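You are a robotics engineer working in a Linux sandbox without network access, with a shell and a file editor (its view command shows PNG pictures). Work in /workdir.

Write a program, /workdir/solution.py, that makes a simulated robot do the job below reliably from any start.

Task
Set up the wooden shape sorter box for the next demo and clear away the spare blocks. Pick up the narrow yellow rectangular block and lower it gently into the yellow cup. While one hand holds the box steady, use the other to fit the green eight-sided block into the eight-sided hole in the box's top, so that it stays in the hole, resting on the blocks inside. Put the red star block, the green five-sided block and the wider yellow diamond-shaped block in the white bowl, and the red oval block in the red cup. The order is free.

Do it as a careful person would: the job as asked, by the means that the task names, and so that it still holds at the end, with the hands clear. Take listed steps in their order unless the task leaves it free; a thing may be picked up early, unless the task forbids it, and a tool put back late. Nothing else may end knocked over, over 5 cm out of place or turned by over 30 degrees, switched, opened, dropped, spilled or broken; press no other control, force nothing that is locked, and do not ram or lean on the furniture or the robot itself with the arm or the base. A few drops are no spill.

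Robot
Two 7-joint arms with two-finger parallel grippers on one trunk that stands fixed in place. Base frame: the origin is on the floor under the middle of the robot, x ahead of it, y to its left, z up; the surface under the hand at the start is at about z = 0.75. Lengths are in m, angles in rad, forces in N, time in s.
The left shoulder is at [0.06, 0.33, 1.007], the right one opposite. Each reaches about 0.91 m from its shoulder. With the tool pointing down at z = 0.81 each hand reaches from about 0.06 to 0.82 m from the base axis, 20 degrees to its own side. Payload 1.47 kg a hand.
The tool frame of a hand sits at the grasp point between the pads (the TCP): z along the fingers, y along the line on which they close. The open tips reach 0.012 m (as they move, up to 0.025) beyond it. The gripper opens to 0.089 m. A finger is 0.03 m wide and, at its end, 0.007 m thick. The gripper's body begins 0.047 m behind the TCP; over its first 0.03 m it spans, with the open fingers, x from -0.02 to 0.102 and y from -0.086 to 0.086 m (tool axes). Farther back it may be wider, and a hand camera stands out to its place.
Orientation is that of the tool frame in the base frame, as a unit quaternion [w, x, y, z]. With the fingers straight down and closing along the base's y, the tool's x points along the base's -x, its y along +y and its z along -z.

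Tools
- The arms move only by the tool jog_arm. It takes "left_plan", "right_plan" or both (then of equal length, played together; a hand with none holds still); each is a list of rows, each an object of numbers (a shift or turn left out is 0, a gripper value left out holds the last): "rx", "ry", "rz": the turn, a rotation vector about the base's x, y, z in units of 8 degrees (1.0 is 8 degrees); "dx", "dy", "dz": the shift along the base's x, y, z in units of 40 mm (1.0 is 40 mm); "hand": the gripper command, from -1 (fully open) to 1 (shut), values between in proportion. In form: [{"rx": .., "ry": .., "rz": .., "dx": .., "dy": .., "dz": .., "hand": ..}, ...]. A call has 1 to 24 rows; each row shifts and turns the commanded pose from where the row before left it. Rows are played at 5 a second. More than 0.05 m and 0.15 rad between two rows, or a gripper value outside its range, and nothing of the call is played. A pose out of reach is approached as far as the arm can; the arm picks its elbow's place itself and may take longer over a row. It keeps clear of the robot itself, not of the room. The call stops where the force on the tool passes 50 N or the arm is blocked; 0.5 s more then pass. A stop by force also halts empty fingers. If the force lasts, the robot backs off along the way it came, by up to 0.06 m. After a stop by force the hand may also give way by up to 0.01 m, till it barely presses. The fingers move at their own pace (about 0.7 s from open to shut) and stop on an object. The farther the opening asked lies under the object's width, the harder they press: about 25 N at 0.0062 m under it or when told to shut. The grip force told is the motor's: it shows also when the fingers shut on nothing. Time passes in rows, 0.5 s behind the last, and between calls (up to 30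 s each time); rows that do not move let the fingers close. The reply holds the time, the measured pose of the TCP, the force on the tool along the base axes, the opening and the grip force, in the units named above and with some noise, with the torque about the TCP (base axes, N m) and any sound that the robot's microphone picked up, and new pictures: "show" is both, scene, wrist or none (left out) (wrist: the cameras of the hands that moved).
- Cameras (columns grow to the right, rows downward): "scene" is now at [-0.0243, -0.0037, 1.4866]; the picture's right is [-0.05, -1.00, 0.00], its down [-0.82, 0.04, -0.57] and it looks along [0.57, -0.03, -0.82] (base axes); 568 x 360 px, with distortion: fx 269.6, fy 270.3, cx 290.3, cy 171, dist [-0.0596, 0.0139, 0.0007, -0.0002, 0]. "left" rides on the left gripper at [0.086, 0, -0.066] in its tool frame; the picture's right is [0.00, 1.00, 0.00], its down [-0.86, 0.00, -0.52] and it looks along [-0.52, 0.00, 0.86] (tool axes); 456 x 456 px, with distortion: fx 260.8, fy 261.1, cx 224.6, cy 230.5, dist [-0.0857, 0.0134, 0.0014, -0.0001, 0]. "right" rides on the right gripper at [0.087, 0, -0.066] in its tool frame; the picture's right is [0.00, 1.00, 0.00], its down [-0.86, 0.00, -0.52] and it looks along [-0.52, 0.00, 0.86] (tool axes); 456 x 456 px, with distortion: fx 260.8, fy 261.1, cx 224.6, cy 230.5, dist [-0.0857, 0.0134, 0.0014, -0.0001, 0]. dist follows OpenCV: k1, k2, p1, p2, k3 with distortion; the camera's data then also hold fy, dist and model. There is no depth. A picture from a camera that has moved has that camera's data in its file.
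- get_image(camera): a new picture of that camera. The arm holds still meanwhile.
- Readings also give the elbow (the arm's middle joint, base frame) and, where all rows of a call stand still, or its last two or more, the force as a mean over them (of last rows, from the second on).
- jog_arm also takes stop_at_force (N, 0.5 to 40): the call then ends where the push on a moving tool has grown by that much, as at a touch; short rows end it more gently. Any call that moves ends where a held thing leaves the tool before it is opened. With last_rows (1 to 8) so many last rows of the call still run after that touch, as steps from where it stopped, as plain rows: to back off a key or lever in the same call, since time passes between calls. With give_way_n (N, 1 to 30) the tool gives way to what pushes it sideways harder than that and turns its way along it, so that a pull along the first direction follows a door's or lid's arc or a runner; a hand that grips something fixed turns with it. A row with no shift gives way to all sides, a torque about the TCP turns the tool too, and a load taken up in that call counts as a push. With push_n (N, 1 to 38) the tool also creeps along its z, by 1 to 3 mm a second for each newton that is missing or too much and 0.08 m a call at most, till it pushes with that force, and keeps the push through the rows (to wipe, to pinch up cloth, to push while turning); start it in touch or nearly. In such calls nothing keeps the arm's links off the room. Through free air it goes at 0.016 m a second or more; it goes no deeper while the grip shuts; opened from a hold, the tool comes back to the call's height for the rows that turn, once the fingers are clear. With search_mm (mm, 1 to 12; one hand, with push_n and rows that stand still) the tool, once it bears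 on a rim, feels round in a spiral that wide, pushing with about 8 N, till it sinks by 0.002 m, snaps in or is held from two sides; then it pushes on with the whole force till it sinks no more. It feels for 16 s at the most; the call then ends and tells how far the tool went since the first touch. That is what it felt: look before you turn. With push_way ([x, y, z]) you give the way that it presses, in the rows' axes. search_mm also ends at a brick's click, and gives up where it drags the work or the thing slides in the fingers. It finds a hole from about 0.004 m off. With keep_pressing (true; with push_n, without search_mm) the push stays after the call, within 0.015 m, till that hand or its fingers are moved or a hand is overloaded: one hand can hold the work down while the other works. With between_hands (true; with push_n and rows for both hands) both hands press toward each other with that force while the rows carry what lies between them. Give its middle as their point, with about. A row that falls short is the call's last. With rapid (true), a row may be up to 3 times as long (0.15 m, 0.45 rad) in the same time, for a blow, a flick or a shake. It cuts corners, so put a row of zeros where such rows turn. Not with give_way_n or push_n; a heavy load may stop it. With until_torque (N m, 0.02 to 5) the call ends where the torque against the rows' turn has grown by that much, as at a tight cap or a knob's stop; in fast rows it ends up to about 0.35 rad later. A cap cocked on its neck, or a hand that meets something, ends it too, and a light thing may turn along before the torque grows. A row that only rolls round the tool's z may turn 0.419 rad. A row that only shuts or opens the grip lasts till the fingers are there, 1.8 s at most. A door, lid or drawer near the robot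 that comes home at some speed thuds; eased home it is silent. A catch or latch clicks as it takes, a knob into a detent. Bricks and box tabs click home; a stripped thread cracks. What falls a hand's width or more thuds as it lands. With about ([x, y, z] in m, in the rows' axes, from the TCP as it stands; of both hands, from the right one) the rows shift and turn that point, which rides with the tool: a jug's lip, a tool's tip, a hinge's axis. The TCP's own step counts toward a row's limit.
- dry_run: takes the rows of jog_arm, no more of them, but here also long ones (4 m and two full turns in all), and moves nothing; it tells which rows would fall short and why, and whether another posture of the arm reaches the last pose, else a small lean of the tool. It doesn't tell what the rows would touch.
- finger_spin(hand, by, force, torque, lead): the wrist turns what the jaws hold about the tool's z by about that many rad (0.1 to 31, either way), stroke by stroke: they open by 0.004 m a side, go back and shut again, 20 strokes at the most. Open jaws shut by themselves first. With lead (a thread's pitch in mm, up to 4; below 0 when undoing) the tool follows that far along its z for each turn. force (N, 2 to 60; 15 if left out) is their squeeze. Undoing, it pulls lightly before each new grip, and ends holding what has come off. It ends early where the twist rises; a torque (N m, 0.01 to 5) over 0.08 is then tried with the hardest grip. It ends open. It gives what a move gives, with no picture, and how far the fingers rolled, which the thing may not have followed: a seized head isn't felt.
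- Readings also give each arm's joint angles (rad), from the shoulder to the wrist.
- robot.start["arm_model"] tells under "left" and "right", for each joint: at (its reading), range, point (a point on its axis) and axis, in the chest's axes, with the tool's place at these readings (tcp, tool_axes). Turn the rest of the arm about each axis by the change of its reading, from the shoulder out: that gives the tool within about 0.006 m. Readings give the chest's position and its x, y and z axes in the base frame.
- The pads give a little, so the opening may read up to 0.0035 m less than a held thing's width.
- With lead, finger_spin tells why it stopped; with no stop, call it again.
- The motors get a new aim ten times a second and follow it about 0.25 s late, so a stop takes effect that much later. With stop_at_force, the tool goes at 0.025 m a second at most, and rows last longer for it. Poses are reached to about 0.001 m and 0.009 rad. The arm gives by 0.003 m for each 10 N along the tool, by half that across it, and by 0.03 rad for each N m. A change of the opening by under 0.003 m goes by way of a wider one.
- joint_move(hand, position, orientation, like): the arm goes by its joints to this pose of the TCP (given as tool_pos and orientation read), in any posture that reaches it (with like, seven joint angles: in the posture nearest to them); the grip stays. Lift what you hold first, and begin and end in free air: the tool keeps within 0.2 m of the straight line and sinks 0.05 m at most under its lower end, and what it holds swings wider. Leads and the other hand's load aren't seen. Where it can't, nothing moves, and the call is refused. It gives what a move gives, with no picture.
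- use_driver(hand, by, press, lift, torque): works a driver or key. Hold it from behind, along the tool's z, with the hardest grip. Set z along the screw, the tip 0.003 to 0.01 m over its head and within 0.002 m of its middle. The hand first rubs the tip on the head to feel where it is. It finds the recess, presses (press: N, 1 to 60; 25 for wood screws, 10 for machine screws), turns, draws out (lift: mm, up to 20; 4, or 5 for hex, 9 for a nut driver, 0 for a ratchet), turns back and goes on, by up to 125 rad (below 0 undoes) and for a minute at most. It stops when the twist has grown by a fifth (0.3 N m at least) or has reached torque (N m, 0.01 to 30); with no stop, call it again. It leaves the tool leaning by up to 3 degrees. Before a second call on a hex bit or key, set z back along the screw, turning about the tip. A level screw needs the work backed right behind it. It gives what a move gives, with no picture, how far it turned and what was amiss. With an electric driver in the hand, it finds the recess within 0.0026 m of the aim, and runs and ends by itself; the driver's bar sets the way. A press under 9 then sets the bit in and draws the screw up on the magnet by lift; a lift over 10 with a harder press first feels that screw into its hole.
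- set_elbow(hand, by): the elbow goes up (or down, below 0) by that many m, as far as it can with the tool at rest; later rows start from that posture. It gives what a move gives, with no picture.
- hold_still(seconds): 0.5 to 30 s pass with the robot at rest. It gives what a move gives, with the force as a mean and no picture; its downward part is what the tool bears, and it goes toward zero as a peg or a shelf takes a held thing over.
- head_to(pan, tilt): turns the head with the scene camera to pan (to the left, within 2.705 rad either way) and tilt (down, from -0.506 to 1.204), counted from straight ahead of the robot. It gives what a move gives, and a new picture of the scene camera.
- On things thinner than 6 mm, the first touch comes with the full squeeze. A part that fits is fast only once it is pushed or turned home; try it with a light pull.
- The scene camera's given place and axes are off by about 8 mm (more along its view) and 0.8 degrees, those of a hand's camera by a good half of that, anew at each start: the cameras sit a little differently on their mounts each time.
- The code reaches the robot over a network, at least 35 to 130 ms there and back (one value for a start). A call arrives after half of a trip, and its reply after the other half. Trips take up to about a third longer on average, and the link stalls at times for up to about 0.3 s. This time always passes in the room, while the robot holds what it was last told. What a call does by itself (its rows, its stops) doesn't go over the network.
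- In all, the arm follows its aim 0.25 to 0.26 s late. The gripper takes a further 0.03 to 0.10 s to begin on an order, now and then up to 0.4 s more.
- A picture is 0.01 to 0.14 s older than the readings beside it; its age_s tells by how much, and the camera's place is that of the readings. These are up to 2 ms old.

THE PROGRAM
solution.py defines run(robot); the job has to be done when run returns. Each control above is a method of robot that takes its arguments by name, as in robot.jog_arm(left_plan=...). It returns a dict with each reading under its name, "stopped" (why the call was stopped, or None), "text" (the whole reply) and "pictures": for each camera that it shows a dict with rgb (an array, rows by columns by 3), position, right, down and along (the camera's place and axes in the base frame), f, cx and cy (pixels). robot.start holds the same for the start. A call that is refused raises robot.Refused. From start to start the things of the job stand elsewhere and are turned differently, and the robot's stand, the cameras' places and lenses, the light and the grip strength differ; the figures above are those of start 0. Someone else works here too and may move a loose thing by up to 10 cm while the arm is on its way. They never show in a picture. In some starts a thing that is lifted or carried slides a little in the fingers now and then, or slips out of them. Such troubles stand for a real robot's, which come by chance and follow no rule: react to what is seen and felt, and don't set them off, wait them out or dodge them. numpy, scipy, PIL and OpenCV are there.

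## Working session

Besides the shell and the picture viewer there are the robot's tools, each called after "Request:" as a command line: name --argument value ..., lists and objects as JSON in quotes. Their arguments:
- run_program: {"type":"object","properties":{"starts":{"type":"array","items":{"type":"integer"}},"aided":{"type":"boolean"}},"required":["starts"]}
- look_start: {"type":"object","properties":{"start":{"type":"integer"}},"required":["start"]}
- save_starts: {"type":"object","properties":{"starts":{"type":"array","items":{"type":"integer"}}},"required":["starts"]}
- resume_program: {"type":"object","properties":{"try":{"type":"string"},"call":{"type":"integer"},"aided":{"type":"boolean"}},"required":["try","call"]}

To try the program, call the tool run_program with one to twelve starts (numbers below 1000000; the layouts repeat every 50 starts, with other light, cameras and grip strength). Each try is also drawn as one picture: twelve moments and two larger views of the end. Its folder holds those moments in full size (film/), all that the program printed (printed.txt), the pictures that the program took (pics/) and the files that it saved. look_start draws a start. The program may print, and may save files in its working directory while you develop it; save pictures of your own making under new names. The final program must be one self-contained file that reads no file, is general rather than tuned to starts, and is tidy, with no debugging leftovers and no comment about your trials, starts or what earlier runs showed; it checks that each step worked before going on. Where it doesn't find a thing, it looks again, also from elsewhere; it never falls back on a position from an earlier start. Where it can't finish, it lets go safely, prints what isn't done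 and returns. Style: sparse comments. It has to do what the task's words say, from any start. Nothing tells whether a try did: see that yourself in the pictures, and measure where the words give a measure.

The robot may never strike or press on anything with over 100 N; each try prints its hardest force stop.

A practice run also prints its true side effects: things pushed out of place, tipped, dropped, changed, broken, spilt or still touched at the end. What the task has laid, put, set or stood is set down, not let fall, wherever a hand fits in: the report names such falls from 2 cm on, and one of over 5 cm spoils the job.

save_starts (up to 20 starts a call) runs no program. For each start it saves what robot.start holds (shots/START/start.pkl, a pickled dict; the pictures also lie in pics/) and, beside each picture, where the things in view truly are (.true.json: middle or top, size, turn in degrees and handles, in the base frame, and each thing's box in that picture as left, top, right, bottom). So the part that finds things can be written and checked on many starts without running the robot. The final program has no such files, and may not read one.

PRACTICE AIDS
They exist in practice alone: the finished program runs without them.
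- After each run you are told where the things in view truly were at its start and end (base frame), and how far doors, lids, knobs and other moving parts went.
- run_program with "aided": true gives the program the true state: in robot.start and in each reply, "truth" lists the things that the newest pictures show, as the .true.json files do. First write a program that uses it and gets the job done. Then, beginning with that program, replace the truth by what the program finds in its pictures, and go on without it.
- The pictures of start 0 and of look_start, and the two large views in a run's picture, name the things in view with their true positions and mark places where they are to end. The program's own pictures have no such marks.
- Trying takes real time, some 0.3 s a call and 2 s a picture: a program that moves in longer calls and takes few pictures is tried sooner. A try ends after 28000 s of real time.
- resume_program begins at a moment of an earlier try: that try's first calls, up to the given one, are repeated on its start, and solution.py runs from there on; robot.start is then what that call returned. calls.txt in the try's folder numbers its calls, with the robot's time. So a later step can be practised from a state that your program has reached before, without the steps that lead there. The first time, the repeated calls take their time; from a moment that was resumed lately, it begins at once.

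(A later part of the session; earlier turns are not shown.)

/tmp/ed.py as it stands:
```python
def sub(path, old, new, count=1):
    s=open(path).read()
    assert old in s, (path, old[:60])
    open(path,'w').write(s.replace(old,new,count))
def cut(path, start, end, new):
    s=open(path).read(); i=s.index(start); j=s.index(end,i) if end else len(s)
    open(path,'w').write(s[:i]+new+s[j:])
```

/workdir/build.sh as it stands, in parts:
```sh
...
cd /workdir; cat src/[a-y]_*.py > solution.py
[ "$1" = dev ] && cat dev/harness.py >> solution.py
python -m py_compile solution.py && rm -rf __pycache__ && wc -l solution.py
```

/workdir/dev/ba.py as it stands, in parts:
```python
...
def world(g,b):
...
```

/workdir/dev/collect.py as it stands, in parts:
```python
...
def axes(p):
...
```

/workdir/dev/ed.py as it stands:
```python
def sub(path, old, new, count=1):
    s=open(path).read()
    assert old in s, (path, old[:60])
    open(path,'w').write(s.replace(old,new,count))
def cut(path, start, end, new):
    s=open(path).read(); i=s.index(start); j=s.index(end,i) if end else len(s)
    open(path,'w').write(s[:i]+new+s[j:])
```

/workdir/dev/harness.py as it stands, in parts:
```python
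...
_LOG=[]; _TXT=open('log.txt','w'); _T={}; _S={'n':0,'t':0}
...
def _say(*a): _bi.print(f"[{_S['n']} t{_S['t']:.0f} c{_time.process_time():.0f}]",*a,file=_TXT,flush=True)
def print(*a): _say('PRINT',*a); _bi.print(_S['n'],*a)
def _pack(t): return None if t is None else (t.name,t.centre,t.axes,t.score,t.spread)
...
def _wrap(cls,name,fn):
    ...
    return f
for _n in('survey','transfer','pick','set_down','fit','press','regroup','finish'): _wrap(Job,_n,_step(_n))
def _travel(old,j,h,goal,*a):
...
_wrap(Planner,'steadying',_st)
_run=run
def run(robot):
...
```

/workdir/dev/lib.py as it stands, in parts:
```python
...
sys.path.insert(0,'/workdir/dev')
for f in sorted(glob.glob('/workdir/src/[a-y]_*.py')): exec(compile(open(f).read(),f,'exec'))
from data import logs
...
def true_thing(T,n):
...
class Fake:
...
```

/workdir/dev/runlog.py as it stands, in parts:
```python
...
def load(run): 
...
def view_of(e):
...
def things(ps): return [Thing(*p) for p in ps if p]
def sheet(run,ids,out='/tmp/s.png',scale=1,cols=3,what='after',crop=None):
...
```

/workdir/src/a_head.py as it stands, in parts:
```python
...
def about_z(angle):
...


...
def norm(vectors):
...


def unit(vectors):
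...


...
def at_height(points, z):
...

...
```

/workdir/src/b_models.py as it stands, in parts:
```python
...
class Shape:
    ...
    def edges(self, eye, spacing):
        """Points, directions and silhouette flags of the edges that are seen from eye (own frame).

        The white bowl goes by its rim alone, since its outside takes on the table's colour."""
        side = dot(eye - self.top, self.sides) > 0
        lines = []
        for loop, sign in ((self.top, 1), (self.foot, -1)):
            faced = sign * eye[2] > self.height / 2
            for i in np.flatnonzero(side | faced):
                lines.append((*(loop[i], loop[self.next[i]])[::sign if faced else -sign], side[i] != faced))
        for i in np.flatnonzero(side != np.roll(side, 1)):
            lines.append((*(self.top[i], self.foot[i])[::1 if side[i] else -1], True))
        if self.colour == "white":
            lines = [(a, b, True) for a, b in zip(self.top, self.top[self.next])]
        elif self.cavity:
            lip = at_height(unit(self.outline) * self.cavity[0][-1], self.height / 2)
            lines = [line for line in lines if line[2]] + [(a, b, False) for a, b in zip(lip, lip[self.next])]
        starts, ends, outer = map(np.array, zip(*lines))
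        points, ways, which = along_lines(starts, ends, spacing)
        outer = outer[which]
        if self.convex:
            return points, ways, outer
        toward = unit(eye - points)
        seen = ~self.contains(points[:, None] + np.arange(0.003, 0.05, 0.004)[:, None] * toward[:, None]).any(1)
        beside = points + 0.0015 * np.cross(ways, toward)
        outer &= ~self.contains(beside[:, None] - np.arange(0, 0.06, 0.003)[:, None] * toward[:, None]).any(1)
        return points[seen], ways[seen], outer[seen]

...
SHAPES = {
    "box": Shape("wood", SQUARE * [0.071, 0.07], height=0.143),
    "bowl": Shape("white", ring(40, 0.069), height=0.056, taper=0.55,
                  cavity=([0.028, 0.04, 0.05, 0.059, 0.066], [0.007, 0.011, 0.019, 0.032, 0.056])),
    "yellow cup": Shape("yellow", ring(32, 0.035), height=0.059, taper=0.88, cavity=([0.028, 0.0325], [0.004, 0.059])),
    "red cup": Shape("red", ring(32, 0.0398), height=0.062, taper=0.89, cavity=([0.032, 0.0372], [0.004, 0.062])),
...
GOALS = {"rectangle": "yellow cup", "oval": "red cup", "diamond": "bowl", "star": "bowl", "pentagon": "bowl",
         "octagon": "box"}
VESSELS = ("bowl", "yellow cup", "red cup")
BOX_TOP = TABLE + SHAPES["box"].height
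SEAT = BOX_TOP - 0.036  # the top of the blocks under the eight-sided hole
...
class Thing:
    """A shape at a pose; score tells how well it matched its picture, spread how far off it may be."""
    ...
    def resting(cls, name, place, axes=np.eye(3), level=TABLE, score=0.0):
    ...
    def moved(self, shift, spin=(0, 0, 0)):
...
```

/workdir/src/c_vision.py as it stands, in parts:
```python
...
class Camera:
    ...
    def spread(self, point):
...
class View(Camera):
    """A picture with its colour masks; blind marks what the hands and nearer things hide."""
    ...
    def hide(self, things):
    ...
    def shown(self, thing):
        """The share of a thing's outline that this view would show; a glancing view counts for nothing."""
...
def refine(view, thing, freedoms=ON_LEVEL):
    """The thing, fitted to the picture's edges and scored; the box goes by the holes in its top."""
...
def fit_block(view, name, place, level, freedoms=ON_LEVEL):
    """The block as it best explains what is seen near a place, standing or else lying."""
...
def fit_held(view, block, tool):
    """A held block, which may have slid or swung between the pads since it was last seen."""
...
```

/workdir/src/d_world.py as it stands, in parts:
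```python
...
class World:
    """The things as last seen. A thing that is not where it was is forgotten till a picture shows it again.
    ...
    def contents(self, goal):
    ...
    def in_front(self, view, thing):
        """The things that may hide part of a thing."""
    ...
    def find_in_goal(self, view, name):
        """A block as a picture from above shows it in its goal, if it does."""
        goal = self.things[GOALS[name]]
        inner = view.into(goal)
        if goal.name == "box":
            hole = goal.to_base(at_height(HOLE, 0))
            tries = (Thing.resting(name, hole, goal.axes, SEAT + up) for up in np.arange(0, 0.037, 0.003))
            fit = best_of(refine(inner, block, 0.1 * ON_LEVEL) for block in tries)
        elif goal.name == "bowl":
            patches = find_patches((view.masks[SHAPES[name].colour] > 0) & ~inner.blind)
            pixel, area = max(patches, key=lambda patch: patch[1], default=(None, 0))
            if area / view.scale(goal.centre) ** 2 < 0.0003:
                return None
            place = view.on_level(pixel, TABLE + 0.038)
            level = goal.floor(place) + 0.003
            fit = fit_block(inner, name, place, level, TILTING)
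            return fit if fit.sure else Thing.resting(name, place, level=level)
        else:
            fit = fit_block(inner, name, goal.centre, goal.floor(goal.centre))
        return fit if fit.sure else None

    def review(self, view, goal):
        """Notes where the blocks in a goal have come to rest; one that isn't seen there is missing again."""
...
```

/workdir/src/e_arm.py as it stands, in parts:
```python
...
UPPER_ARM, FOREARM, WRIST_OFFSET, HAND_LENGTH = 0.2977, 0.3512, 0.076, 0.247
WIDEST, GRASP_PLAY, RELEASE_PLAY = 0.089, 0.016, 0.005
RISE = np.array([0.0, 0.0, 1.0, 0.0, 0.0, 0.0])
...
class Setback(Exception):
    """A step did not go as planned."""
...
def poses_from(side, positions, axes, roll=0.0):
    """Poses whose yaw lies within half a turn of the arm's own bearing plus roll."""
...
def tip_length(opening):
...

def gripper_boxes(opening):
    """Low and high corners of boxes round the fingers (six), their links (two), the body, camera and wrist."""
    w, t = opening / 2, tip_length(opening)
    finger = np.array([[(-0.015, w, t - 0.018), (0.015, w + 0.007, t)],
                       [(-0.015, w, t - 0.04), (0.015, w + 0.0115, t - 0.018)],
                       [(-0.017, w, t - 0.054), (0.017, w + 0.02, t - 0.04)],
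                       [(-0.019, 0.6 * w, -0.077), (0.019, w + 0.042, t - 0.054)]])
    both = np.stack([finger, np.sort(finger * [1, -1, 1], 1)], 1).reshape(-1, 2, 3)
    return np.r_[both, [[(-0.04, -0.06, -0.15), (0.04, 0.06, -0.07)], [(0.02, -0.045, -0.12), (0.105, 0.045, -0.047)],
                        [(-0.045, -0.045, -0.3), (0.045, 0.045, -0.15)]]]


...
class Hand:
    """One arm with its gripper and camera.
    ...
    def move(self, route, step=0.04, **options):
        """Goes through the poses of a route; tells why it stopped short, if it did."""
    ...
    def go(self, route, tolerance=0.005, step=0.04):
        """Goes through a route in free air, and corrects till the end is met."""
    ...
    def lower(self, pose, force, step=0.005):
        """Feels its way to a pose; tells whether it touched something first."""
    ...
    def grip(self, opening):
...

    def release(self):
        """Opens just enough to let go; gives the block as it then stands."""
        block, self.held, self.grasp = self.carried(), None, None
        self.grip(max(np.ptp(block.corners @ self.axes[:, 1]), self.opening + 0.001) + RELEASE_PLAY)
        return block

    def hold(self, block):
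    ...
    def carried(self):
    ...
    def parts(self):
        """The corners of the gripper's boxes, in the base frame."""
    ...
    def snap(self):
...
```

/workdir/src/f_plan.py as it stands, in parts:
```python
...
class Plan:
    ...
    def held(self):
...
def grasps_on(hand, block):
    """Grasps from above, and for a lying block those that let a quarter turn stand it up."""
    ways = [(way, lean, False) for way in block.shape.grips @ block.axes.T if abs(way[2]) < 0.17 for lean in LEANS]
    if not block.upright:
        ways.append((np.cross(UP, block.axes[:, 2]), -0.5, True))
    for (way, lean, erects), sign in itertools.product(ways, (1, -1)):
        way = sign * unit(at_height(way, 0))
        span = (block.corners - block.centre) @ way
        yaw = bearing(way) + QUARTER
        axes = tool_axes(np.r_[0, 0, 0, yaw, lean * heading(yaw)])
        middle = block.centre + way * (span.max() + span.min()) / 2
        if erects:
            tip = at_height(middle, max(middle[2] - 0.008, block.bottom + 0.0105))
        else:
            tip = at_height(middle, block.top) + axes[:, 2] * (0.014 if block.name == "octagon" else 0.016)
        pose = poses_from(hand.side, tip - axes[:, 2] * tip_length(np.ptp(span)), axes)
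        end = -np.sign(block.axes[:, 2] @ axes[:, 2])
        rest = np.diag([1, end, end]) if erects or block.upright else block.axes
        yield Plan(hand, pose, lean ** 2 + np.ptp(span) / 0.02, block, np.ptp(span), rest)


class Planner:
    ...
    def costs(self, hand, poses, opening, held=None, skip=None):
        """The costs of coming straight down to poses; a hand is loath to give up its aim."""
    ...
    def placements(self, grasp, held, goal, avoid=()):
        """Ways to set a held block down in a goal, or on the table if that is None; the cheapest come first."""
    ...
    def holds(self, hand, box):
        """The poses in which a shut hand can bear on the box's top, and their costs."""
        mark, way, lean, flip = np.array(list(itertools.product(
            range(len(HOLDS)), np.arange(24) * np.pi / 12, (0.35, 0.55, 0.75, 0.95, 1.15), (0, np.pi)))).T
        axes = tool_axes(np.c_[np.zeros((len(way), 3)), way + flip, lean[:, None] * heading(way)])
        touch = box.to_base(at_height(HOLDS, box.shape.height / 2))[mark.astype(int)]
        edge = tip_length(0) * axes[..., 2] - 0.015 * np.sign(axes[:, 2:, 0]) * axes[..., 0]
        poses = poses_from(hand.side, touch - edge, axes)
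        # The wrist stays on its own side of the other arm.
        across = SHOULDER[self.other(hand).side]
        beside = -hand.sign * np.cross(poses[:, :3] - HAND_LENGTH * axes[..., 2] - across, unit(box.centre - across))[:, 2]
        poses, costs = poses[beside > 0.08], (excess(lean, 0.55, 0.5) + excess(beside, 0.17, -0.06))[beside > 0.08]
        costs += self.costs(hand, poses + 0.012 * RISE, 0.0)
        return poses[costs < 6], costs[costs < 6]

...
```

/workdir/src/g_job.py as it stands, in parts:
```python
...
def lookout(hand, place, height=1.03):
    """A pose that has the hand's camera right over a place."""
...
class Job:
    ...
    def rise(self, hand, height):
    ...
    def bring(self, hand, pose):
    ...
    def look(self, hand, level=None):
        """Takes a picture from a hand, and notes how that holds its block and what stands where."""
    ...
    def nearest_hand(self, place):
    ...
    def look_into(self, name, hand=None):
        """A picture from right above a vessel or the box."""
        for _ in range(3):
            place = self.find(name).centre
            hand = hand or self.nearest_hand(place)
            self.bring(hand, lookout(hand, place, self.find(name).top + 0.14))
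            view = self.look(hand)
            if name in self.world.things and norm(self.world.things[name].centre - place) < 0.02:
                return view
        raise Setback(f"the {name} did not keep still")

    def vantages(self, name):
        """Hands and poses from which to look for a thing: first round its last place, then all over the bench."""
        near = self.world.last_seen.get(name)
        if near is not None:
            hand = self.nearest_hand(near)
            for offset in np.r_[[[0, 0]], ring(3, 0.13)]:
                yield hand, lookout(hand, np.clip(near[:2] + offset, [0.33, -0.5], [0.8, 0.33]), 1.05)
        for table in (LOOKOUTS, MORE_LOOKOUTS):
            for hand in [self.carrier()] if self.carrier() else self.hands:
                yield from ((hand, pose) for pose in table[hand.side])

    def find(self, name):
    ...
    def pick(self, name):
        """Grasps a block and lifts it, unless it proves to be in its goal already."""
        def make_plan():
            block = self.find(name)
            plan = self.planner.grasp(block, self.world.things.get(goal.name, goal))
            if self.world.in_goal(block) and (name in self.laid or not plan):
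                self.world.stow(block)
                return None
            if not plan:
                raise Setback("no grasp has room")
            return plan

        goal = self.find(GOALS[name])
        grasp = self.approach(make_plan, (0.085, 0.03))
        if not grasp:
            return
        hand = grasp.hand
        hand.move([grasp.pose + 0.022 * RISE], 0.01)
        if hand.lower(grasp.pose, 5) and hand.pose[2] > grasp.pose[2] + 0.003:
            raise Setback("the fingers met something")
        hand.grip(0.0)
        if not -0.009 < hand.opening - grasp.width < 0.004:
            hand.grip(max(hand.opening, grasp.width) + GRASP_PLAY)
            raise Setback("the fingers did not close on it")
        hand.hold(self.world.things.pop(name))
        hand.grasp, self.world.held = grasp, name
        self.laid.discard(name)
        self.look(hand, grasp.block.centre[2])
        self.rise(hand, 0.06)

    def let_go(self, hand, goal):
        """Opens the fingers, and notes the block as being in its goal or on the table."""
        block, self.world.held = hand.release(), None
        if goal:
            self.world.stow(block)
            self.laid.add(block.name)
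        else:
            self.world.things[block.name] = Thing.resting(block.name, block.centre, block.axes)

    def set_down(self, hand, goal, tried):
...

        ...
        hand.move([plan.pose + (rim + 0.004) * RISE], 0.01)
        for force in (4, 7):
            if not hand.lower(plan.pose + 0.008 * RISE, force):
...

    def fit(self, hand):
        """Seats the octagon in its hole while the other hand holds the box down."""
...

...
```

View /tmp/s.png

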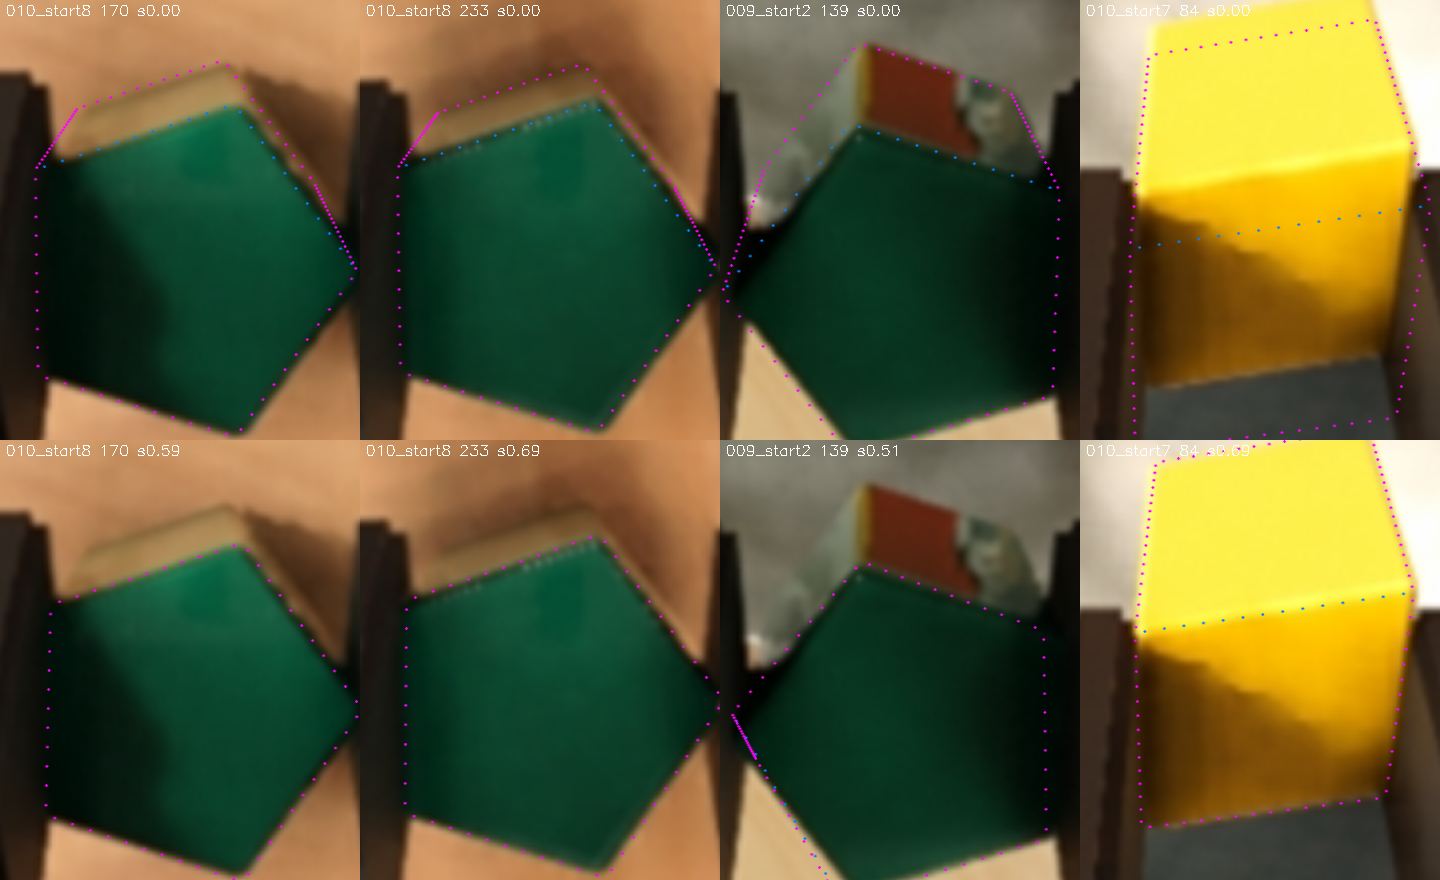

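```bash
cd /workdir && ls dev; cat dev/p1.py | head -50; cat > /tmp/p.py <<'E'
import sys; sys.path.insert(0,'/workdir/dev')
from runlog import *
L=load('010_start8'); e=L[48]
start=pickle.load(open('/workdir/shots/8/start.pkl','rb'))
w=World(); w.things={t.name:t for t in things(e['before'])}; w.done={t.name:t for t in things(e['done'])}
hands=[Hand(Fake(start),s) for s in ('left','right')]; p=Planner(w,hands)
print({n:t.centre for n,t in w.things.items()}); print([(t.name,t.centre) for t in w.contents('bowl')])
b=w.things['pentagon']; goal=w.things['bowl']
for h in hands:
  for g in grasps_on(h,b):
    c=p.costs(h,g.pose[None],g.width+GRASP_PLAY,skip=b.name)[0]
    if c<np.inf:
        pl=next(p.placements(g,g.held(),goal),None)
        print(h.side,g.pose[3:],round(g.cost+c,1),(round(pl.cost,1),pl.pose,pl.block.centre-goal.centre) if pl else None)
E
OMP_NUM_THREADS=1 python /tmp/p.py | awk 'NR<3 || !/None/' | sort -k1,1 -s | head -50
```

```text
ba.py
ba2.py
cam0.py
cands.pkl
col.py
collect.py
d1.py
data.py
ed.py
f1.py
f2.py
g.png
g2.png
grid.py
harness.py
lib.py
m0.png
m16.png
m24.png
m32.png
m8.png
mont.py
mounts.pkl
obs.pkl
p1.py
p2.py
px.pkl
runlog.py
show.sh
t1.py
t2.py
t3.py
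t4.py
t5.py
t6.py
t7.py
t8.py
top.py
truth.py
from lib import *
def setup(s):
    S=pickle.load(open(f'/workdir/shots/{s}/start.pkl','rb')); T=truth(s)
    W=World(); H=[Hand(Fake(S),h) for h in('left','right')]
    for n in SHAPES:
        t=true_thing(T,n)
        if t is not None: W.things[n]=t
    return W,H,Planner(W,H)
def lean(p): return tool_axes(p)[2,0]
if __name__=='__main__':
  for s in map(int,sys.argv[1:]) if len(sys.argv)>1 else range(40):
    W,H,P=setup(s); t0=time.time(); o=f'{s:2d}'
    for n in GOALS:
        if n not in W.things or GOALS[n] not in W.things: o+=f' |{n[:3]} unseen'; W.things.pop(n,None); continue
        o+=f' |{n[:3]} '
        for k in range(3):
            g=P.grasp(W.things[n])
            if g is None: o+='NONE'; break
            W.things.pop(n)
            p=next(P.placements(g,g.held(),W.things[GOALS[n]] if g.direct else None))
            o+=f'{g.hand.side[0]}{lean(g.pose):+.1f} {g.cost-p.cost:.0f}/{p.cost:.0f}'
            if g.direct:
                if n=='octagon':
                    st=P.steadying(p); o+=' NOSTEADY' if st is None else f' st {st.cost:.1f} {lean(st.pose):+.1f}'
                W.stow(p.block); break
            W.things[n]=p.block; o+='>'
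    print(o,f'{time.time()-t0:.0f}s',flush=True)
[('diamond', array([ 0.53, -0.36,  0.78])), ('star', array([ 0.51, -0.38,  0.78]))]
left [-2.1  -0.21 -0.36] 2.3 (np.float64(11.1), array([ 0.48, -0.35,  0.83, -0.52,  0.36, -0.21]), array([-0.03,  0.03,  0.02]))
left [-2.1  -0.28 -0.48] 2.6 (np.float64(9.8), array([ 0.48, -0.35,  0.83, -0.52,  0.48, -0.27]), array([-0.03,  0.03,  0.02]))
left [1.05 0.28 0.48] 2.6 (np.float64(14.9), array([ 0.49, -0.34,  0.83, -1.57, -0.  , -0.55]), array([-0.03,  0.03,  0.02]))
left [-0.84  0.28 -0.31] 3.7 (np.float64(11.2), array([ 0.48, -0.35,  0.83, -0.58,  0.35, -0.23]), array([-0.03,  0.03,  0.02]))
left [0.42 0.38 0.17] 2.2 (np.float64(11.6), array([ 0.48, -0.35,  0.83, -0.63,  0.34, -0.25]), array([-0.03,  0.03,  0.02]))
left [-2.72 -0.38 -0.17] 3.3 (np.float64(11.2), array([ 0.49, -0.34,  0.83, -1.15,  0.17, -0.38]), array([-0.03,  0.03,  0.02]))
left [0.42 0.5  0.22] 2.5 (np.float64(10.9), array([ 0.48, -0.34,  0.83, -0.63,  0.44, -0.32]), array([-0.03,  0.03,  0.02]))
left [ 1.67 -0.04  0.42] 3.6 (np.float64(12.8), array([ 0.48, -0.34,  0.83, -0.94,  0.25, -0.34]), array([-0.03,  0.03,  0.02]))
left [-1.47  0.04 -0.42] 2.2 (np.float64(12.2), array([ 0.49, -0.34,  0.83, -1.2 ,  0.15, -0.39]), array([-0.03,  0.03,  0.02]))
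left [-1.47  0.06 -0.55] 2.6 (np.float64(11.4), array([ 0.49, -0.34,  0.83, -1.2 ,  0.2 , -0.51]), array([-0.03,  0.03,  0.02]))
left [-0.21  0.41 -0.09] 3.5 (np.float64(13.3), array([ 0.49, -0.34,  0.83, -1.26,  0.13, -0.4 ]), array([-0.03,  0.03,  0.02]))
right [-2.1 -0.  -0. ] 4.2 (np.float64(15.1), array([ 0.55, -0.4 ,  0.83, -0.52,  0.  ,  0.  ]), array([ 0.03, -0.03,  0.02]))
right [ 1.05 -0.   -0.  ] 1.7 (np.float64(15.9), array([ 0.49, -0.35,  0.83,  2.09,  0.  ,  0.  ]), array([-0.03,  0.03,  0.02]))
right [-2.1  -0.05 -0.09] 4.5 (np.float64(15.3), array([ 0.55, -0.4 ,  0.83, -0.52,  0.09, -0.05]), array([ 0.03, -0.03,  0.02]))
right [1.05 0.1  0.17] 1.8 (np.float64(13.0), array([ 0.55, -0.39,  0.83, -0.79,  0.14, -0.14]), array([ 0.03, -0.03,  0.02]))
right [1.05 0.15 0.26] 2.1 (np.float64(11.7), array([ 0.55, -0.39,  0.83, -0.79,  0.21, -0.21]), array([ 0.03, -0.03,  0.02]))
right [1.05 0.21 0.36] 3.1 (np.float64(11.6), array([ 0.55, -0.39,  0.83, -0.79,  0.3 , -0.3 ]), array([ 0.03, -0.03,  0.02]))
right [-2.1   0.1   0.17] 4.0 (np.float64(11.8), array([ 0.55, -0.4 ,  0.83, -0.52, -0.17,  0.1 ]), array([ 0.03, -0.03,  0.02]))
right [ 1.05 -0.1  -0.17] 1.8 (np.float64(11.6), array([ 0.55, -0.4 ,  0.83, -0.52, -0.17,  0.1 ]), array([ 0.03, -0.03,  0.02]))
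right [-2.1   0.2   0.35] 4.7 (np.float64(10.5), array([ 0.49, -0.35,  0.83, -0.52, -0.35,  0.2 ]), array([-0.03,  0.03,  0.02]))
right [-0.84 -0.   -0.  ] 1.9 (np.float64(14.3), array([ 0.55, -0.4 ,  0.83, -0.58,  0.  ,  0.  ]), array([ 0.03, -0.03,  0.02]))
right [ 2.3 -0.  -0. ] 2.1 (np.float64(18.4), array([ 0.55, -0.4 ,  0.83, -0.05,  0.  ,  0.  ]), array([ 0.03, -0.03,  0.02]))
right [-0.84  0.07 -0.07] 2.0 (np.float64(15.0), array([ 0.55, -0.4 ,  0.83, -0.58,  0.08, -0.05]), array([ 0.03, -0.03,  0.02]))
right [ 2.3  -0.07  0.07] 2.1 (np.float64(16.2), array([ 0.49, -0.35,  0.83,  2.57, -0.08,  0.05]), array([-0.03,  0.03,  0.02]))
right [-0.84  0.13 -0.15] 2.0 (np.float64(13.5), array([ 0.55, -0.4 ,  0.83, -0.58,  0.17, -0.11]), array([ 0.03, -0.03,  0.02]))
right [ 2.3  -0.13  0.15] 2.2 (np.float64(12.7), array([ 0.49, -0.34,  0.83, -1.1 ,  0.09, -0.18]), array([-0.03,  0.03,  0.02]))
right [-0.84  0.2  -0.22] 2.1 (np.float64(11.8), array([ 0.55, -0.4 ,  0.83, -0.84,  0.2 , -0.22]), array([ 0.03, -0.03,  0.02]))
right [ 2.3  -0.2   0.22] 2.3 (np.float64(11.9), array([ 0.49, -0.34,  0.83, -1.1 ,  0.14, -0.27]), array([-0.03,  0.03,  0.02]))
right [-0.84  0.28 -0.31] 2.3 (np.float64(12.1), array([ 0.54, -0.4 ,  0.83, -0.84,  0.28, -0.31]), array([ 0.03, -0.03,  0.02]))
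right [ 2.3  -0.28  0.31] 2.5 (np.float64(11.5), array([ 0.49, -0.34,  0.83, -1.1 ,  0.19, -0.37]), array([-0.03,  0.03,  0.02]))
right [-0.84  0.37 -0.41] 2.5 (np.float64(12.4), array([ 0.49, -0.35,  0.83,  2.04, -0.25,  0.49]), array([-0.03,  0.03,  0.02]))
right [ 2.3  -0.37  0.41] 2.7 (np.float64(12.0), array([ 0.49, -0.34,  0.83, -1.1 ,  0.25, -0.49]), array([-0.03,  0.03,  0.02]))
right [-0.84 -0.13  0.15] 1.9 (np.float64(11.6), array([ 0.55, -0.4 ,  0.83, -0.58, -0.17,  0.11]), array([ 0.03, -0.03,  0.02]))
right [ 2.3   0.13 -0.15] 2.1 (np.float64(11.8), array([ 0.55, -0.4 ,  0.83, -0.58, -0.17,  0.11]), array([ 0.03, -0.03,  0.02]))
right [-0.84 -0.27  0.3 ] 2.0 (np.float64(10.8), array([ 0.55, -0.4 ,  0.83, -0.84, -0.27,  0.3 ]), array([ 0.03, -0.03,  0.02]))
right [ 2.3   0.27 -0.3 ] 2.2 (np.float64(10.4), array([ 0.55, -0.4 ,  0.83, -0.58, -0.34,  0.22]), array([ 0.03, -0.03,  0.02]))
right [ 0.42 -0.   -0.  ] 1.7 (np.float64(13.6), array([ 0.55, -0.4 ,  0.83, -0.63,  0.  ,  0.  ]), array([ 0.03, -0.03,  0.02]))
right [0.42 0.09 0.04] 1.7 (np.float64(14.3), array([ 0.55, -0.4 ,  0.83, -0.63,  0.08, -0.06]), array([ 0.03, -0.03,  0.02]))
right [0.42 0.18 0.08] 1.8 (np.float64(13.1), array([ 0.55, -0.4 ,  0.83, -0.63,  0.16, -0.12]), array([ 0.03, -0.03,  0.02]))
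right [0.42 0.27 0.12] 2.2 (np.float64(12.5), array([ 0.55, -0.4 ,  0.83, -0.63,  0.24, -0.18]), array([ 0.03, -0.03,  0.02]))
right [0.42 0.38 0.17] 4.0 (np.float64(12.8), array([ 0.55, -0.4 ,  0.83,  2.25, -0.26,  0.33]), array([ 0.03, -0.03,  0.02]))
right [ 0.42 -0.18 -0.08] 1.8 (np.float64(11.5), array([ 0.55, -0.4 ,  0.83, -0.63, -0.16,  0.12]), array([ 0.03, -0.03,  0.02]))
right [ 1.67 -0.   -0.  ] 1.8 (np.float64(15.7), array([ 0.55, -0.4 ,  0.83, -0.42,  0.  ,  0.  ]), array([ 0.03, -0.03,  0.02]))
right [-1.47 -0.   -0.  ] 2.2 (np.float64(16.5), array([ 0.49, -0.35,  0.83,  2.2 ,  0.  ,  0.  ]), array([-0.03,  0.03,  0.02]))
right [ 1.67 -0.01  0.1 ] 1.9 (np.float64(13.3), array([ 0.55, -0.4 ,  0.83, -0.68,  0.08, -0.06]), array([ 0.03, -0.03,  0.02]))
right [-1.47  0.01 -0.1 ] 2.3 (np.float64(12.4), array([ 0.55, -0.4 ,  0.83, -0.68,  0.08, -0.06]), array([ 0.03, -0.03,  0.02]))
right [ 1.67 -0.02  0.2 ] 2.0 (np.float64(12.7), array([ 0.55, -0.4 ,  0.83, -0.68,  0.16, -0.13]), array([ 0.03, -0.03,  0.02]))
right [-1.47  0.02 -0.2 ] 2.4 (np.float64(11.0), array([ 0.55, -0.39,  0.83, -0.68,  0.16, -0.13]), array([ 0.03, -0.03,  0.02]))
right [ 1.67 -0.03  0.3 ] 2.1 (np.float64(12.2), array([ 0.55, -0.4 ,  0.83, -0.68,  0.23, -0.19]), array([ 0.03, -0.03,  0.02]))
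```

```bash
cd /workdir && cat > /tmp/e.py <<'E'
from ed import *
sub('src/b_models.py','''        The white bowl goes by its rim alone, since its outside takes on the table's colour."""
        side = dot(eye - self.top, self.sides) > 0
        lines = []
        for loop, sign in ((self.top, 1), (self.foot, -1)):
            faced = sign * eye[2] > self.height / 2
            for i in np.flatnonzero(side | faced):
                lines.append((*(loop[i], loop[self.next[i]])[::sign if faced else -sign], side[i] != faced))
        for i in np.flatnonzero(side != np.roll(side, 1)):
''','''        A block's sides mirror the room at a glancing angle, and the bowl's outside takes on the table's colour."""
        facing, glancing = dot(unit(eye - self.top), self.sides), 0.0 if self.cavity else 0.33
        side, lines = facing > 0, []
        for loop, sign in ((self.top, 1), (self.foot, -1)):
            faced = sign * eye[2] > self.height / 2
            for i in np.flatnonzero((facing > glancing) | faced):
                lines.append((*(loop[i], loop[self.next[i]])[::sign if faced else -sign], side[i] != faced))
        for i in np.flatnonzero((side != np.roll(side, 1)) & (facing.max() > glancing)):
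''')
E
cp -r src /tmp/src_old; PYTHONPATH=dev python /tmp/e.py; cat > dev/h1.py <<'E'
# in-hand fits and block fits on logged views against the truth
from runlog import *
import collections
runs=sys.argv[1:]; R=collections.defaultdict(list); bad=[]
for run in runs:
    for i,e in enumerate(load(run)):
        v=None
        if e['inhand'] and e['truth']:
            b,f,tool=e['inhand']; b=Thing(*b); t=true_thing(e['truth'],b.name)
            tr=e['truth'].get(b.name+' block')
            if t is not None and tr.get('tilt',0)<2:
                v=view_of(e); v.blind=v.hands=v.hands*False
                t=min((Thing(b.name,t.centre,t.axes@about_z(k*b.shape.period)) for k in range(8)),key=lambda x:norm((x.axes-b.axes).ravel()))
                f=fit_held(v,t,tool); tilt=np.degrees(np.arccos(min(1,f.axes[2,2])))
                R['held '+b.name].append((f.score,norm(f.centre-t.centre)*1000,tilt))
                if tilt>5: bad.append((run,i,b.name,round(tilt)))
        if i%2: continue
        v=view_of(e); w=World(); w.things={x.name:x for x in things(e['before'])}
        for n in GOALS:
            if n not in w.things or not e['truth'] or n+' block' not in e['truth']: continue
            t=true_thing(e['truth'],n); v.hide(w.in_front(v,t))
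            if v.shown(t)<0.85 or v.spread(t.centre)>0.011: continue
            f=refine(v,t); other=[m for m in GOALS if m!=n and SHAPES[m].colour==t.shape.colour][0]
            g=fit_block(v,other,t.centre,t.bottom).score if i%6==0 else np.nan
            R[n].append((f.score,norm(f.centre-t.centre)*1000,f.score-g))
for k,a in sorted(R.items()):
    a=np.array(a); print(f'{k:15s} n{len(a)} score min/10%/med',np.percentile(a[:,0],[0,10,50]),'err med/max',np.percentile(a[:,1],[50,100]),'tilt|margin',np.nanpercentile(a[:,2],[0,10,50,90,100]))
print(bad)
E
cd dev; (OMP_NUM_THREADS=1 python h1.py 010_start{1,4,5,6,7,8} 009_start2 > /tmp/new.txt &) ; sed 's#/workdir/src#/tmp/src_old#' lib.py > /tmp/lib.py; cp runlog.py h1.py /tmp/; cd /tmp; OMP_NUM_THREADS=1 python /tmp/h1.py 010_start{1,4,5,6,7,8} 009_start2; sleep 3; echo NEW; cat /tmp/new.txt; rm /tmp/lib.py /tmp/runlog.py /tmp/h1.py
```

```text
diamond         n30 score min/10%/med [0.39 0.49 0.63] err med/max [1.14 4.29] tilt|margin [0.1  0.14 0.31 0.35 0.39]
held diamond    n17 score min/10%/med [0.55 0.57 0.64] err med/max [1.97 2.91] tilt|margin [0.1  0.26 0.85 2.18 2.58]
held octagon    n26 score min/10%/med [0.39 0.48 0.53] err med/max [1.54 3.57] tilt|margin [0.04 0.18 0.48 1.45 2.34]
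held oval       n20 score min/10%/med [0.32 0.35 0.45] err med/max [0.76 1.52] tilt|margin [0.07 0.08 0.38 0.82 1.04]
held pentagon   n22 score min/10%/med [0.47 0.51 0.56] err med/max [ 1.77 14.1 ] tilt|margin [ 0.12  0.22  0.91 10.92 33.43]
held rectangle  n18 score min/10%/med [0.5  0.51 0.57] err med/max [1.17 3.12] tilt|margin [0.08 0.32 0.85 3.4  6.92]
held star       n21 score min/10%/med [0.5  0.53 0.56] err med/max [2.03 4.27] tilt|margin [0.09 0.15 0.52 1.04 1.94]
octagon         n23 score min/10%/med [0.5  0.57 0.65] err med/max [1.8  4.43] tilt|margin [0.11 0.2  0.27 0.34 0.34]
oval            n37 score min/10%/med [0.06 0.61 0.69] err med/max [ 0.94 12.07] tilt|margin [-0.17  0.39  0.46  0.56  0.58]
pentagon        n35 score min/10%/med [0.41 0.53 0.68] err med/max [1.08 4.88] tilt|margin [0.07 0.15 0.25 0.37 0.45]
rectangle       n12 score min/10%/med [0.48 0.5  0.58] err med/max [1.27 2.36] tilt|margin [0.19 0.19 0.28 0.36 0.41]
star            n28 score min/10%/med [0.04 0.52 0.59] err med/max [ 1.33 11.4 ] tilt|margin [-0.04  0.1   0.23  0.26  0.28]
[('010_start4', 8, 'rectangle', 7), ('010_start5', 13, 'rectangle', 5), ('010_start8', 50, 'pentagon', 11), ('010_start8', 63, 'pentagon', 11), ('010_start8', 74, 'pentagon', 10), ('009_start2', 34, 'pentagon', 33), ('009_start2', 37, 'pentagon', 33)]
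NEW
diamond         n31 score min/10%/med [0.39 0.52 0.65] err med/max [1.13 4.  ] tilt|margin [0.07 0.15 0.3  0.39 0.4 ]
held diamond    n17 score min/10%/med [0.55 0.57 0.64] err med/max [1.97 2.91] tilt|margin [0.1  0.26 0.85 2.18 2.58]
held octagon    n26 score min/10%/med [0.36 0.48 0.53] err med/max [1.58 3.57] tilt|margin [0.04 0.2  0.48 1.97 5.08]
held oval       n20 score min/10%/med [0.31 0.37 0.46] err med/max [0.81 1.64] tilt|margin [0.07 0.09 0.6  0.8  1.17]
held pentagon   n22 score min/10%/med [0.47 0.52 0.6 ] err med/max [1.35 3.37] tilt|margin [0.08 0.19 0.5  1.19 1.34]
held rectangle  n18 score min/10%/med [0.49 0.5  0.57] err med/max [1.17 3.12] tilt|margin [0.22 0.39 0.73 1.99 6.92]
held star       n21 score min/10%/med [0.51 0.52 0.56] err med/max [2.06 4.14] tilt|margin [0.05 0.14 0.54 0.98 2.02]
octagon         n23 score min/10%/med [0.59 0.62 0.75] err med/max [1.74 4.41] tilt|margin [0.12 0.19 0.28 0.61 0.62]
oval            n37 score min/10%/med [0.06 0.62 0.76] err med/max [ 0.96 12.59] tilt|margin [-0.16  0.42  0.53  0.62  0.66]
pentagon        n35 score min/10%/med [0.53 0.66 0.74] err med/max [1.05 4.88] tilt|margin [0.11 0.16 0.34 0.61 0.62]
rectangle       n12 score min/10%/med [0.47 0.48 0.6 ] err med/max [1.2  2.44] tilt|margin [0.17 0.17 0.24 0.42 0.44]
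star            n28 score min/10%/med [0.04 0.59 0.62] err med/max [ 1.38 11.4 ] tilt|margin [-0.05  0.12  0.24  0.41  0.44]
[('010_start4', 8, 'rectangle', 7), ('010_start8', 80, 'octagon', 5)]
```

```bash
cd /workdir && cat > /tmp/e.py <<'E'
from ed import *
sub('src/e_arm.py','WIDEST, GRASP_PLAY, RELEASE_PLAY = 0.089, 0.016, 0.005','WIDEST, GRASP_PLAY, RELEASE_PLAY, LEAST_PLAY = 0.089, 0.016, 0.005, 0.0033')
sub('src/e_arm.py','''    def release(self):
        """Opens just enough to let go; gives the block as it then stands."""
        block, self.held, self.grasp = self.carried(), None, None
        self.grip(max(np.ptp(block.corners @ self.axes[:, 1]), self.opening + 0.001) + RELEASE_PLAY)
        return block
''','''    def release(self, play):
        """Opens just enough to let go; gives the block as it then stands."""
        block, self.held, self.grasp = self.carried(), None, None
        self.grip(self.opening + play)
        return block
''')
sub('src/b_models.py','VESSELS = ("bowl", "yellow cup", "red cup")','CUPS = ("yellow cup", "red cup")\nVESSELS = ("bowl", *CUPS)')
sub('src/f_plan.py','lean ** 2 + np.ptp(span) / 0.02','5 * lean ** 2 + np.ptp(span) / 0.02')
sub('src/f_plan.py','''tip = at_height(middle, block.top) + axes[:, 2] * (0.014 if block.name == "octagon" else 0.016)''',
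'''tip = at_height(middle, block.top) + axes[:, 2] * (0.017 if GOALS[block.name] == "bowl" else 0.014)''')
sub('src/g_job.py','''        block, self.world.held = hand.release(), None
''','''        block, self.world.held = hand.release(LEAST_PLAY if goal in CUPS else RELEASE_PLAY + 0.001), None
''')
cut('src/g_job.py','''        for force in (4, 7):''','''    def fit(self, hand):''','''        inward = np.zeros(6)
        if goal:
            inward[:2] = 0.003 * unit(self.world.things[goal].centre - plan.block.centre)[:2]
        for attempt in range(3):
            pose = plan.pose + attempt * inward
            if not hand.lower(pose + 0.008 * RISE, 4 + attempt):
                hand.lower(pose - 0.01 * RISE, 3, 0.0015)
            if hand.pose[2] < pose[2] + 0.008 + 0.002 * attempt:
                break
        else:
            tried.append(plan.block.centre)
            raise Setback("it met something on the way down")
        self.let_go(hand, goal)
        if goal in CUPS:
            self.slip_out(hand, self.world.things[goal])
        self.rise(hand, rim + 0.02)
        if goal:
            self.world.review(self.look_into(goal, hand), goal)

    def slip_out(self, hand, cup):
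        """Begins to lift the fingers. If the cup clings to them, it is set back and the block let go of a little higher."""
        opening = hand.opening
        for _ in range(3):
            start = hand.pose
            hand.move([start + 0.01 * RISE], 0.005)
            view = View(hand.snap(), hand.mount, hand.parts()[:8])
            if refine(view, cup).score > refine(view, cup.moved((hand.pose - start)[:3])).score:
                return
            hand.lower(start, 4)
            hand.grip(0.0)
            hand.move([start + 0.004 * RISE])
            hand.grip(opening)

''')
sub('src/g_job.py','''        self.rise(hand, 0.06)
        self.rise(helper, 0.03)
        self.world.review(self.look_into("box", hand), "box")
''','''        for _ in range(3):
            self.rise(hand, BOX_TOP + 0.07 - hand.pose[2])
            self.world.review(self.look(hand), "box")
            stuck = [block for block in self.world.contents("box") if block.bottom > SEAT + 0.006]
            if not stuck:
                break
            self.push_home(hand, stuck[0])
        self.rise(helper, 0.03)

    def push_home(self, hand, block):
        """Presses lightly on a block that has stuck in its hole."""
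        opening = hand.opening
        hand.grip(0.0)
        pose = np.r_[at_height(block.centre, SEAT + block.shape.height) - fingers_edge(hand.axes), hand.pose[3:]]
        hand.go([np.r_[pose[:2], hand.pose[2:]]])
        hand.lower(pose, 10, 0.003)
        self.rise(hand, 0.03)
        hand.grip(opening)
''')
sub('src/f_plan.py','''        edge = tip_length(0) * axes[..., 2] - 0.015 * np.sign(axes[:, 2:, 0]) * axes[..., 0]
        poses = poses_from(hand.side, touch - edge, axes)
''','''        poses = poses_from(hand.side, touch - fingers_edge(axes), axes)
''')
sub('src/e_arm.py','''def gripper_boxes(opening):''','''def fingers_edge(axes):
    """The way from the tool's middle to where its shut fingertips would touch a level surface."""
    return tip_length(0) * axes[..., 2] - 0.015 * np.clip(axes[..., 2:, 0] / 0.1, -1, 1) * axes[..., 0]


def gripper_boxes(opening):''')
sub('src/g_job.py','''        """A picture from right above a vessel or the box."""
        for _ in range(3):
            place = self.find(name).centre
            hand = hand or self.nearest_hand(place)
            self.bring(hand, lookout(hand, place, self.find(name).top + 0.14))
''','''        """A picture from right above a vessel, or at a slant onto the box."""
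        for _ in range(3):
            place = self.find(name).centre
            hand = hand or self.nearest_hand(place)
            aside = np.array([0, 0.1 * hand.sign, 0]) * (name == "box")
            self.bring(hand, lookout(hand, place + aside, self.find(name).top + 0.14))
''')
sub('src/d_world.py','''"""A block as a picture from above shows it in its goal, if it does."""''','''"""A block as a picture shows it in its goal, if it does."""''')
sub('dev/harness.py','''_run=run''','''def _slip(old,j,h,cup):
    global refine
    rf=refine
    def r2(v,t,*a):
        f=rf(v,t,*a); _say(' slip_out z%.3f s%.2f'%(t.centre[2],f.score),np.round((f.centre-t.centre)*1000,1))
        if t is cup:
            pic=dict(v.pic); pic['rgb']=cv2.imencode('.png',pic['rgb'])[1]
            _LOG.append(dict(n=_S['n'],pic=pic,mount=v.mount,hands=np.packbits(v.hands),before=[_pack(t)],after=[_pack(f)],done=[],held=None,inhand=None,truth=_S.get('truth'),all=dict(_T)))
        return f
    refine=r2
    try: old(j,h,cup)
    finally: refine=rf
_wrap(Job,'slip_out',_slip)
_run=run''')
sub('dev/harness.py',"'press','regroup'","'press','push_home','regroup'")
E
PYTHONPATH=dev python /tmp/e.py; ./build.sh dev
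cat > /tmp/tail.py <<'E'

_run0=_run
def _run(robot):
    job=Job(robot); h=min(job.hands,key=lambda h:h.pose[2])
    h.mount={'right':MOUNT,'left':MOUNT}[h.side]
    job.slip_out(h,Thing.resting('yellow cup',CUP))
    job.rise(h,0.07); h.snap()
E
grep -h calibrate runs/010_start4/log.txt runs/010_start8/log.txt; (echo; echo "MOUNT=np.array([$(grep 'calibrate right' runs/010_start4/log.txt | tail -1 | sed 's/.*True \[ *//; s/ *\]//; s/  */,/g')])/1000; CUP=np.array([0.6804,-0.0112,0.78])"; cat /tmp/tail.py) >> solution.py; tail -9 solution.py
```

```text
1634 solution.py
[10 t25 c1]  calibrate left True [-2.31   4.185  4.772 -9.524  4.188 -1.343]
[17 t44 c6]  calibrate right True [-1.638 -4.976 -2.39  10.032  6.898  5.095]
[10 t25 c1]  calibrate left True [-0.412  0.627 -0.453  2.64   3.263  5.715]
[17 t45 c8]  calibrate right True [ 0.839 -3.649  5.463  7.262 -6.694 -4.242]

MOUNT=np.array([-1.638,-4.976,-2.39,10.032,6.898,5.095])/1000; CUP=np.array([0.6804,-0.0112,0.78])

_run0=_run
def _run(robot):
    job=Job(robot); h=min(job.hands,key=lambda h:h.pose[2])
    h.mount={'right':MOUNT,'left':MOUNT}[h.side]
    job.slip_out(h,Thing.resting('yellow cup',CUP))
    job.rise(h,0.07); h.snap()
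```

Request:
resume_program --try "010_start4" --call 39

```text
start 4: the program ran to its end; ended at 98 s after 12 calls; force stops 0; side effects: none; picture: runs/015_start4/film.png
truly, at the start (base frame, m): rectangle block middle [0.502, 0.181, 0.913], turned 162.0 degrees; cup yellow top [0.68, -0.013, 0.754], turned 41.0 degrees; shape sorter box middle [0.537, 0.144, 0.821], turned 178.0 degrees; octagon block middle [0.656, 0.242, 0.77], turned 8.0 degrees; octagon hole top [0.566, 0.174, 0.886], turned 178.0 degrees; star block middle [0.415, 0.119, 0.77], turned 121.0 degrees; bowl top [0.481, -0.334, 0.757], turned -170.0 degrees; pentagon block middle [0.563, -0.135, 0.77], turned 101.0 degrees; diamond block middle [0.327, 0.031, 0.77], turned 83.0 degrees; oval block middle [0.427, -0.115, 0.77], turned 126.0 degrees; cup red top [0.626, -0.264, 0.754], turned 1.0 degrees; clover block middle [0.565, 0.183, 0.839], turned -92.0 degrees; sliding lid middle [0.598, 0.141, 0.829], slid to -0.0 (shut 0.0, open 0.12); hexagon block middle [0.565, 0.183, 0.805], turned 178.0 degrees
truly, at the end (base frame, m): rectangle block middle [0.682, -0.011, 0.774], turned 119.0 degrees; cup yellow top [0.68, -0.012, 0.754], turned 41.0 degrees; shape sorter box middle [0.537, 0.144, 0.821], turned 177.0 degrees; octagon hole top [0.566, 0.174, 0.886], turned 177.0 degrees; star block middle [0.415, 0.119, 0.77], turned 121.0 degrees; bowl top [0.481, -0.334, 0.757], turned -170.0 degrees; pentagon block middle [0.563, -0.135, 0.77], turned 101.0 degrees; diamond block middle [0.327, 0.031, 0.77], turned 83.0 degrees; oval block middle [0.427, -0.115, 0.77], turned 126.0 degrees; cup red top [0.626, -0.264, 0.754], turned 1.0 degrees; nesting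 cup middle [0.68, -0.012, 0.78], turned 41.0 degrees; sliding lid middle [0.598, 0.141, 0.829], slid to -0.0 (shut 0.0, open 0.12); trapezoid block middle [0.572, 0.1, 0.779], turned -3.0 degrees; nesting cup middle [0.626, -0.264, 0.781], turned 1.0 degrees; mobile phone middle [0.804, -0.35, 0.754], turned -90.0 degrees; bowl middle [0.481, -0.334, 0.778], turned -170.0 degrees
truly, parts that move: sliding lid slides from 0 (shut) to 120 (open) mm: -0 at the start, -0 to -0 on the way, -0 at the end
```

```bash
cd /workdir && cut -c1-150 runs/015_start4/log.txt; cd dev; OMP_NUM_THREADS=1 python -c "
from runlog import *
sheet('015_start4',[0,1],cols=2,scale=2)"
```

```text
[1 t86 c1]     jog_arm r 4   pos [0.6802, -0.0109, 0.8129] f [0.0, -0.4, 0.1] w 0.0292 0.0 J [ 0.3  0.9  0.2  1.2 -0.2  0.9  0.1] el 1.1509 
[2 t87 c1]     jog_arm r 1 {'show': 'wrist'}  pos [0.6802, -0.0109, 0.8128] f [-0.9, 0.5, -0.1] w 0.0292 0.1 J [ 0.3  0.9  0.2  1.2 -0.2  0.9  0.1] el
[2 t87 c1]  slip_out z0.779 s0.64 [-1.6 -0.   0. ]
[2 t87 c1]  slip_out z0.790 s0.98 [-0.   0.4  0. ]
[3 t89 c1]     jog_arm r 4 {'stop_at_force': 4}  pos [0.6797, -0.0114, 0.8018] f [0.2, 0.3, 2.0] w 0.0292 0.1 J [ 0.3  0.9  0.2  1.2 -0.2  0.9  0.1] e
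[3 t89 c1]  lower (4,) False miss [-0.6  0.  -0.3  0.   1.9  0.5]
[4 t90 c1]     jog_arm r 1  {'hand': 1.0} pos [0.6797, -0.0113, 0.8009] f [0.0, 0.3, 0.5] w 0.0238 28.3 J [ 0.3  0.9  0.2  1.2 -0.2  0.9  0.1] el 1.14
[5 t90 c1]     jog_arm r 1   pos [0.6798, -0.0113, 0.8009] f [-0.5, 0.3, 0.2] w 0.0238 27.5 J [ 0.3  0.9  0.2  1.2 -0.2  0.9  0.1] el 1.1481 
[6 t91 c1]     jog_arm r 2   pos [0.6808, -0.0113, 0.8059] f [-0.5, 0.1, 0.8] w 0.0238 27.7 J [ 0.3  0.9  0.2  1.2 -0.2  0.9  0.1] el 1.1516 
[7 t92 c1]     jog_arm r 1  {'hand': 0.3438202247191011} pos [0.6809, -0.0113, 0.8058] f [-0.2, 0.4, 0.2] w 0.0288 0.2 J [ 0.3  0.9  0.2  1.2 -0.2  0.
[8 t93 c1]     jog_arm r 1   pos [0.6809, -0.0114, 0.8059] f [0.5, -0.2, 0.1] w 0.0288 0.1 J [ 0.3  0.9  0.2  1.2 -0.2  0.9  0.1] el 1.1486 
[9 t94 c1]     jog_arm r 4   pos [0.6804, -0.0116, 0.8157] f [-0.3, 0.2, 0.3] w 0.0288 0.1 J [ 0.3  0.9  0.2  1.2 -0.2  1.   0.1] el 1.1527 
[10 t95 c1]     jog_arm r 1 {'show': 'wrist'}  pos [0.6804, -0.0116, 0.8156] f [0.1, 0.5, 0.0] w 0.0288 0.1 J [ 0.3  0.9  0.2  1.2 -0.2  1.   0.1] el 
[10 t95 c1]  slip_out z0.779 s0.98 [-0.2  0.3  0. ]
[10 t95 c1]  slip_out z0.789 s0.61 [1.4 1.1 0. ]
[11 t97 c1]     jog_arm r 5   pos [0.6812, -0.0115, 0.8875] f [-0.9, 0.1, 0.0] w 0.0288 0.0 J [ 0.3  0.8  0.2  1.1 -0.2  1.1  0. ] el 1.171 
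[12 t98 c1]     jog_arm r 1 {'show': 'wrist'}  pos [0.6813, -0.0118, 0.8874] f [-0.7, 0.3, -0.6] w 0.0288 0.1 J [ 0.3  0.8  0.2  1.1 -0.2  1.1  0. ] e
[12 t98 c1] END
```

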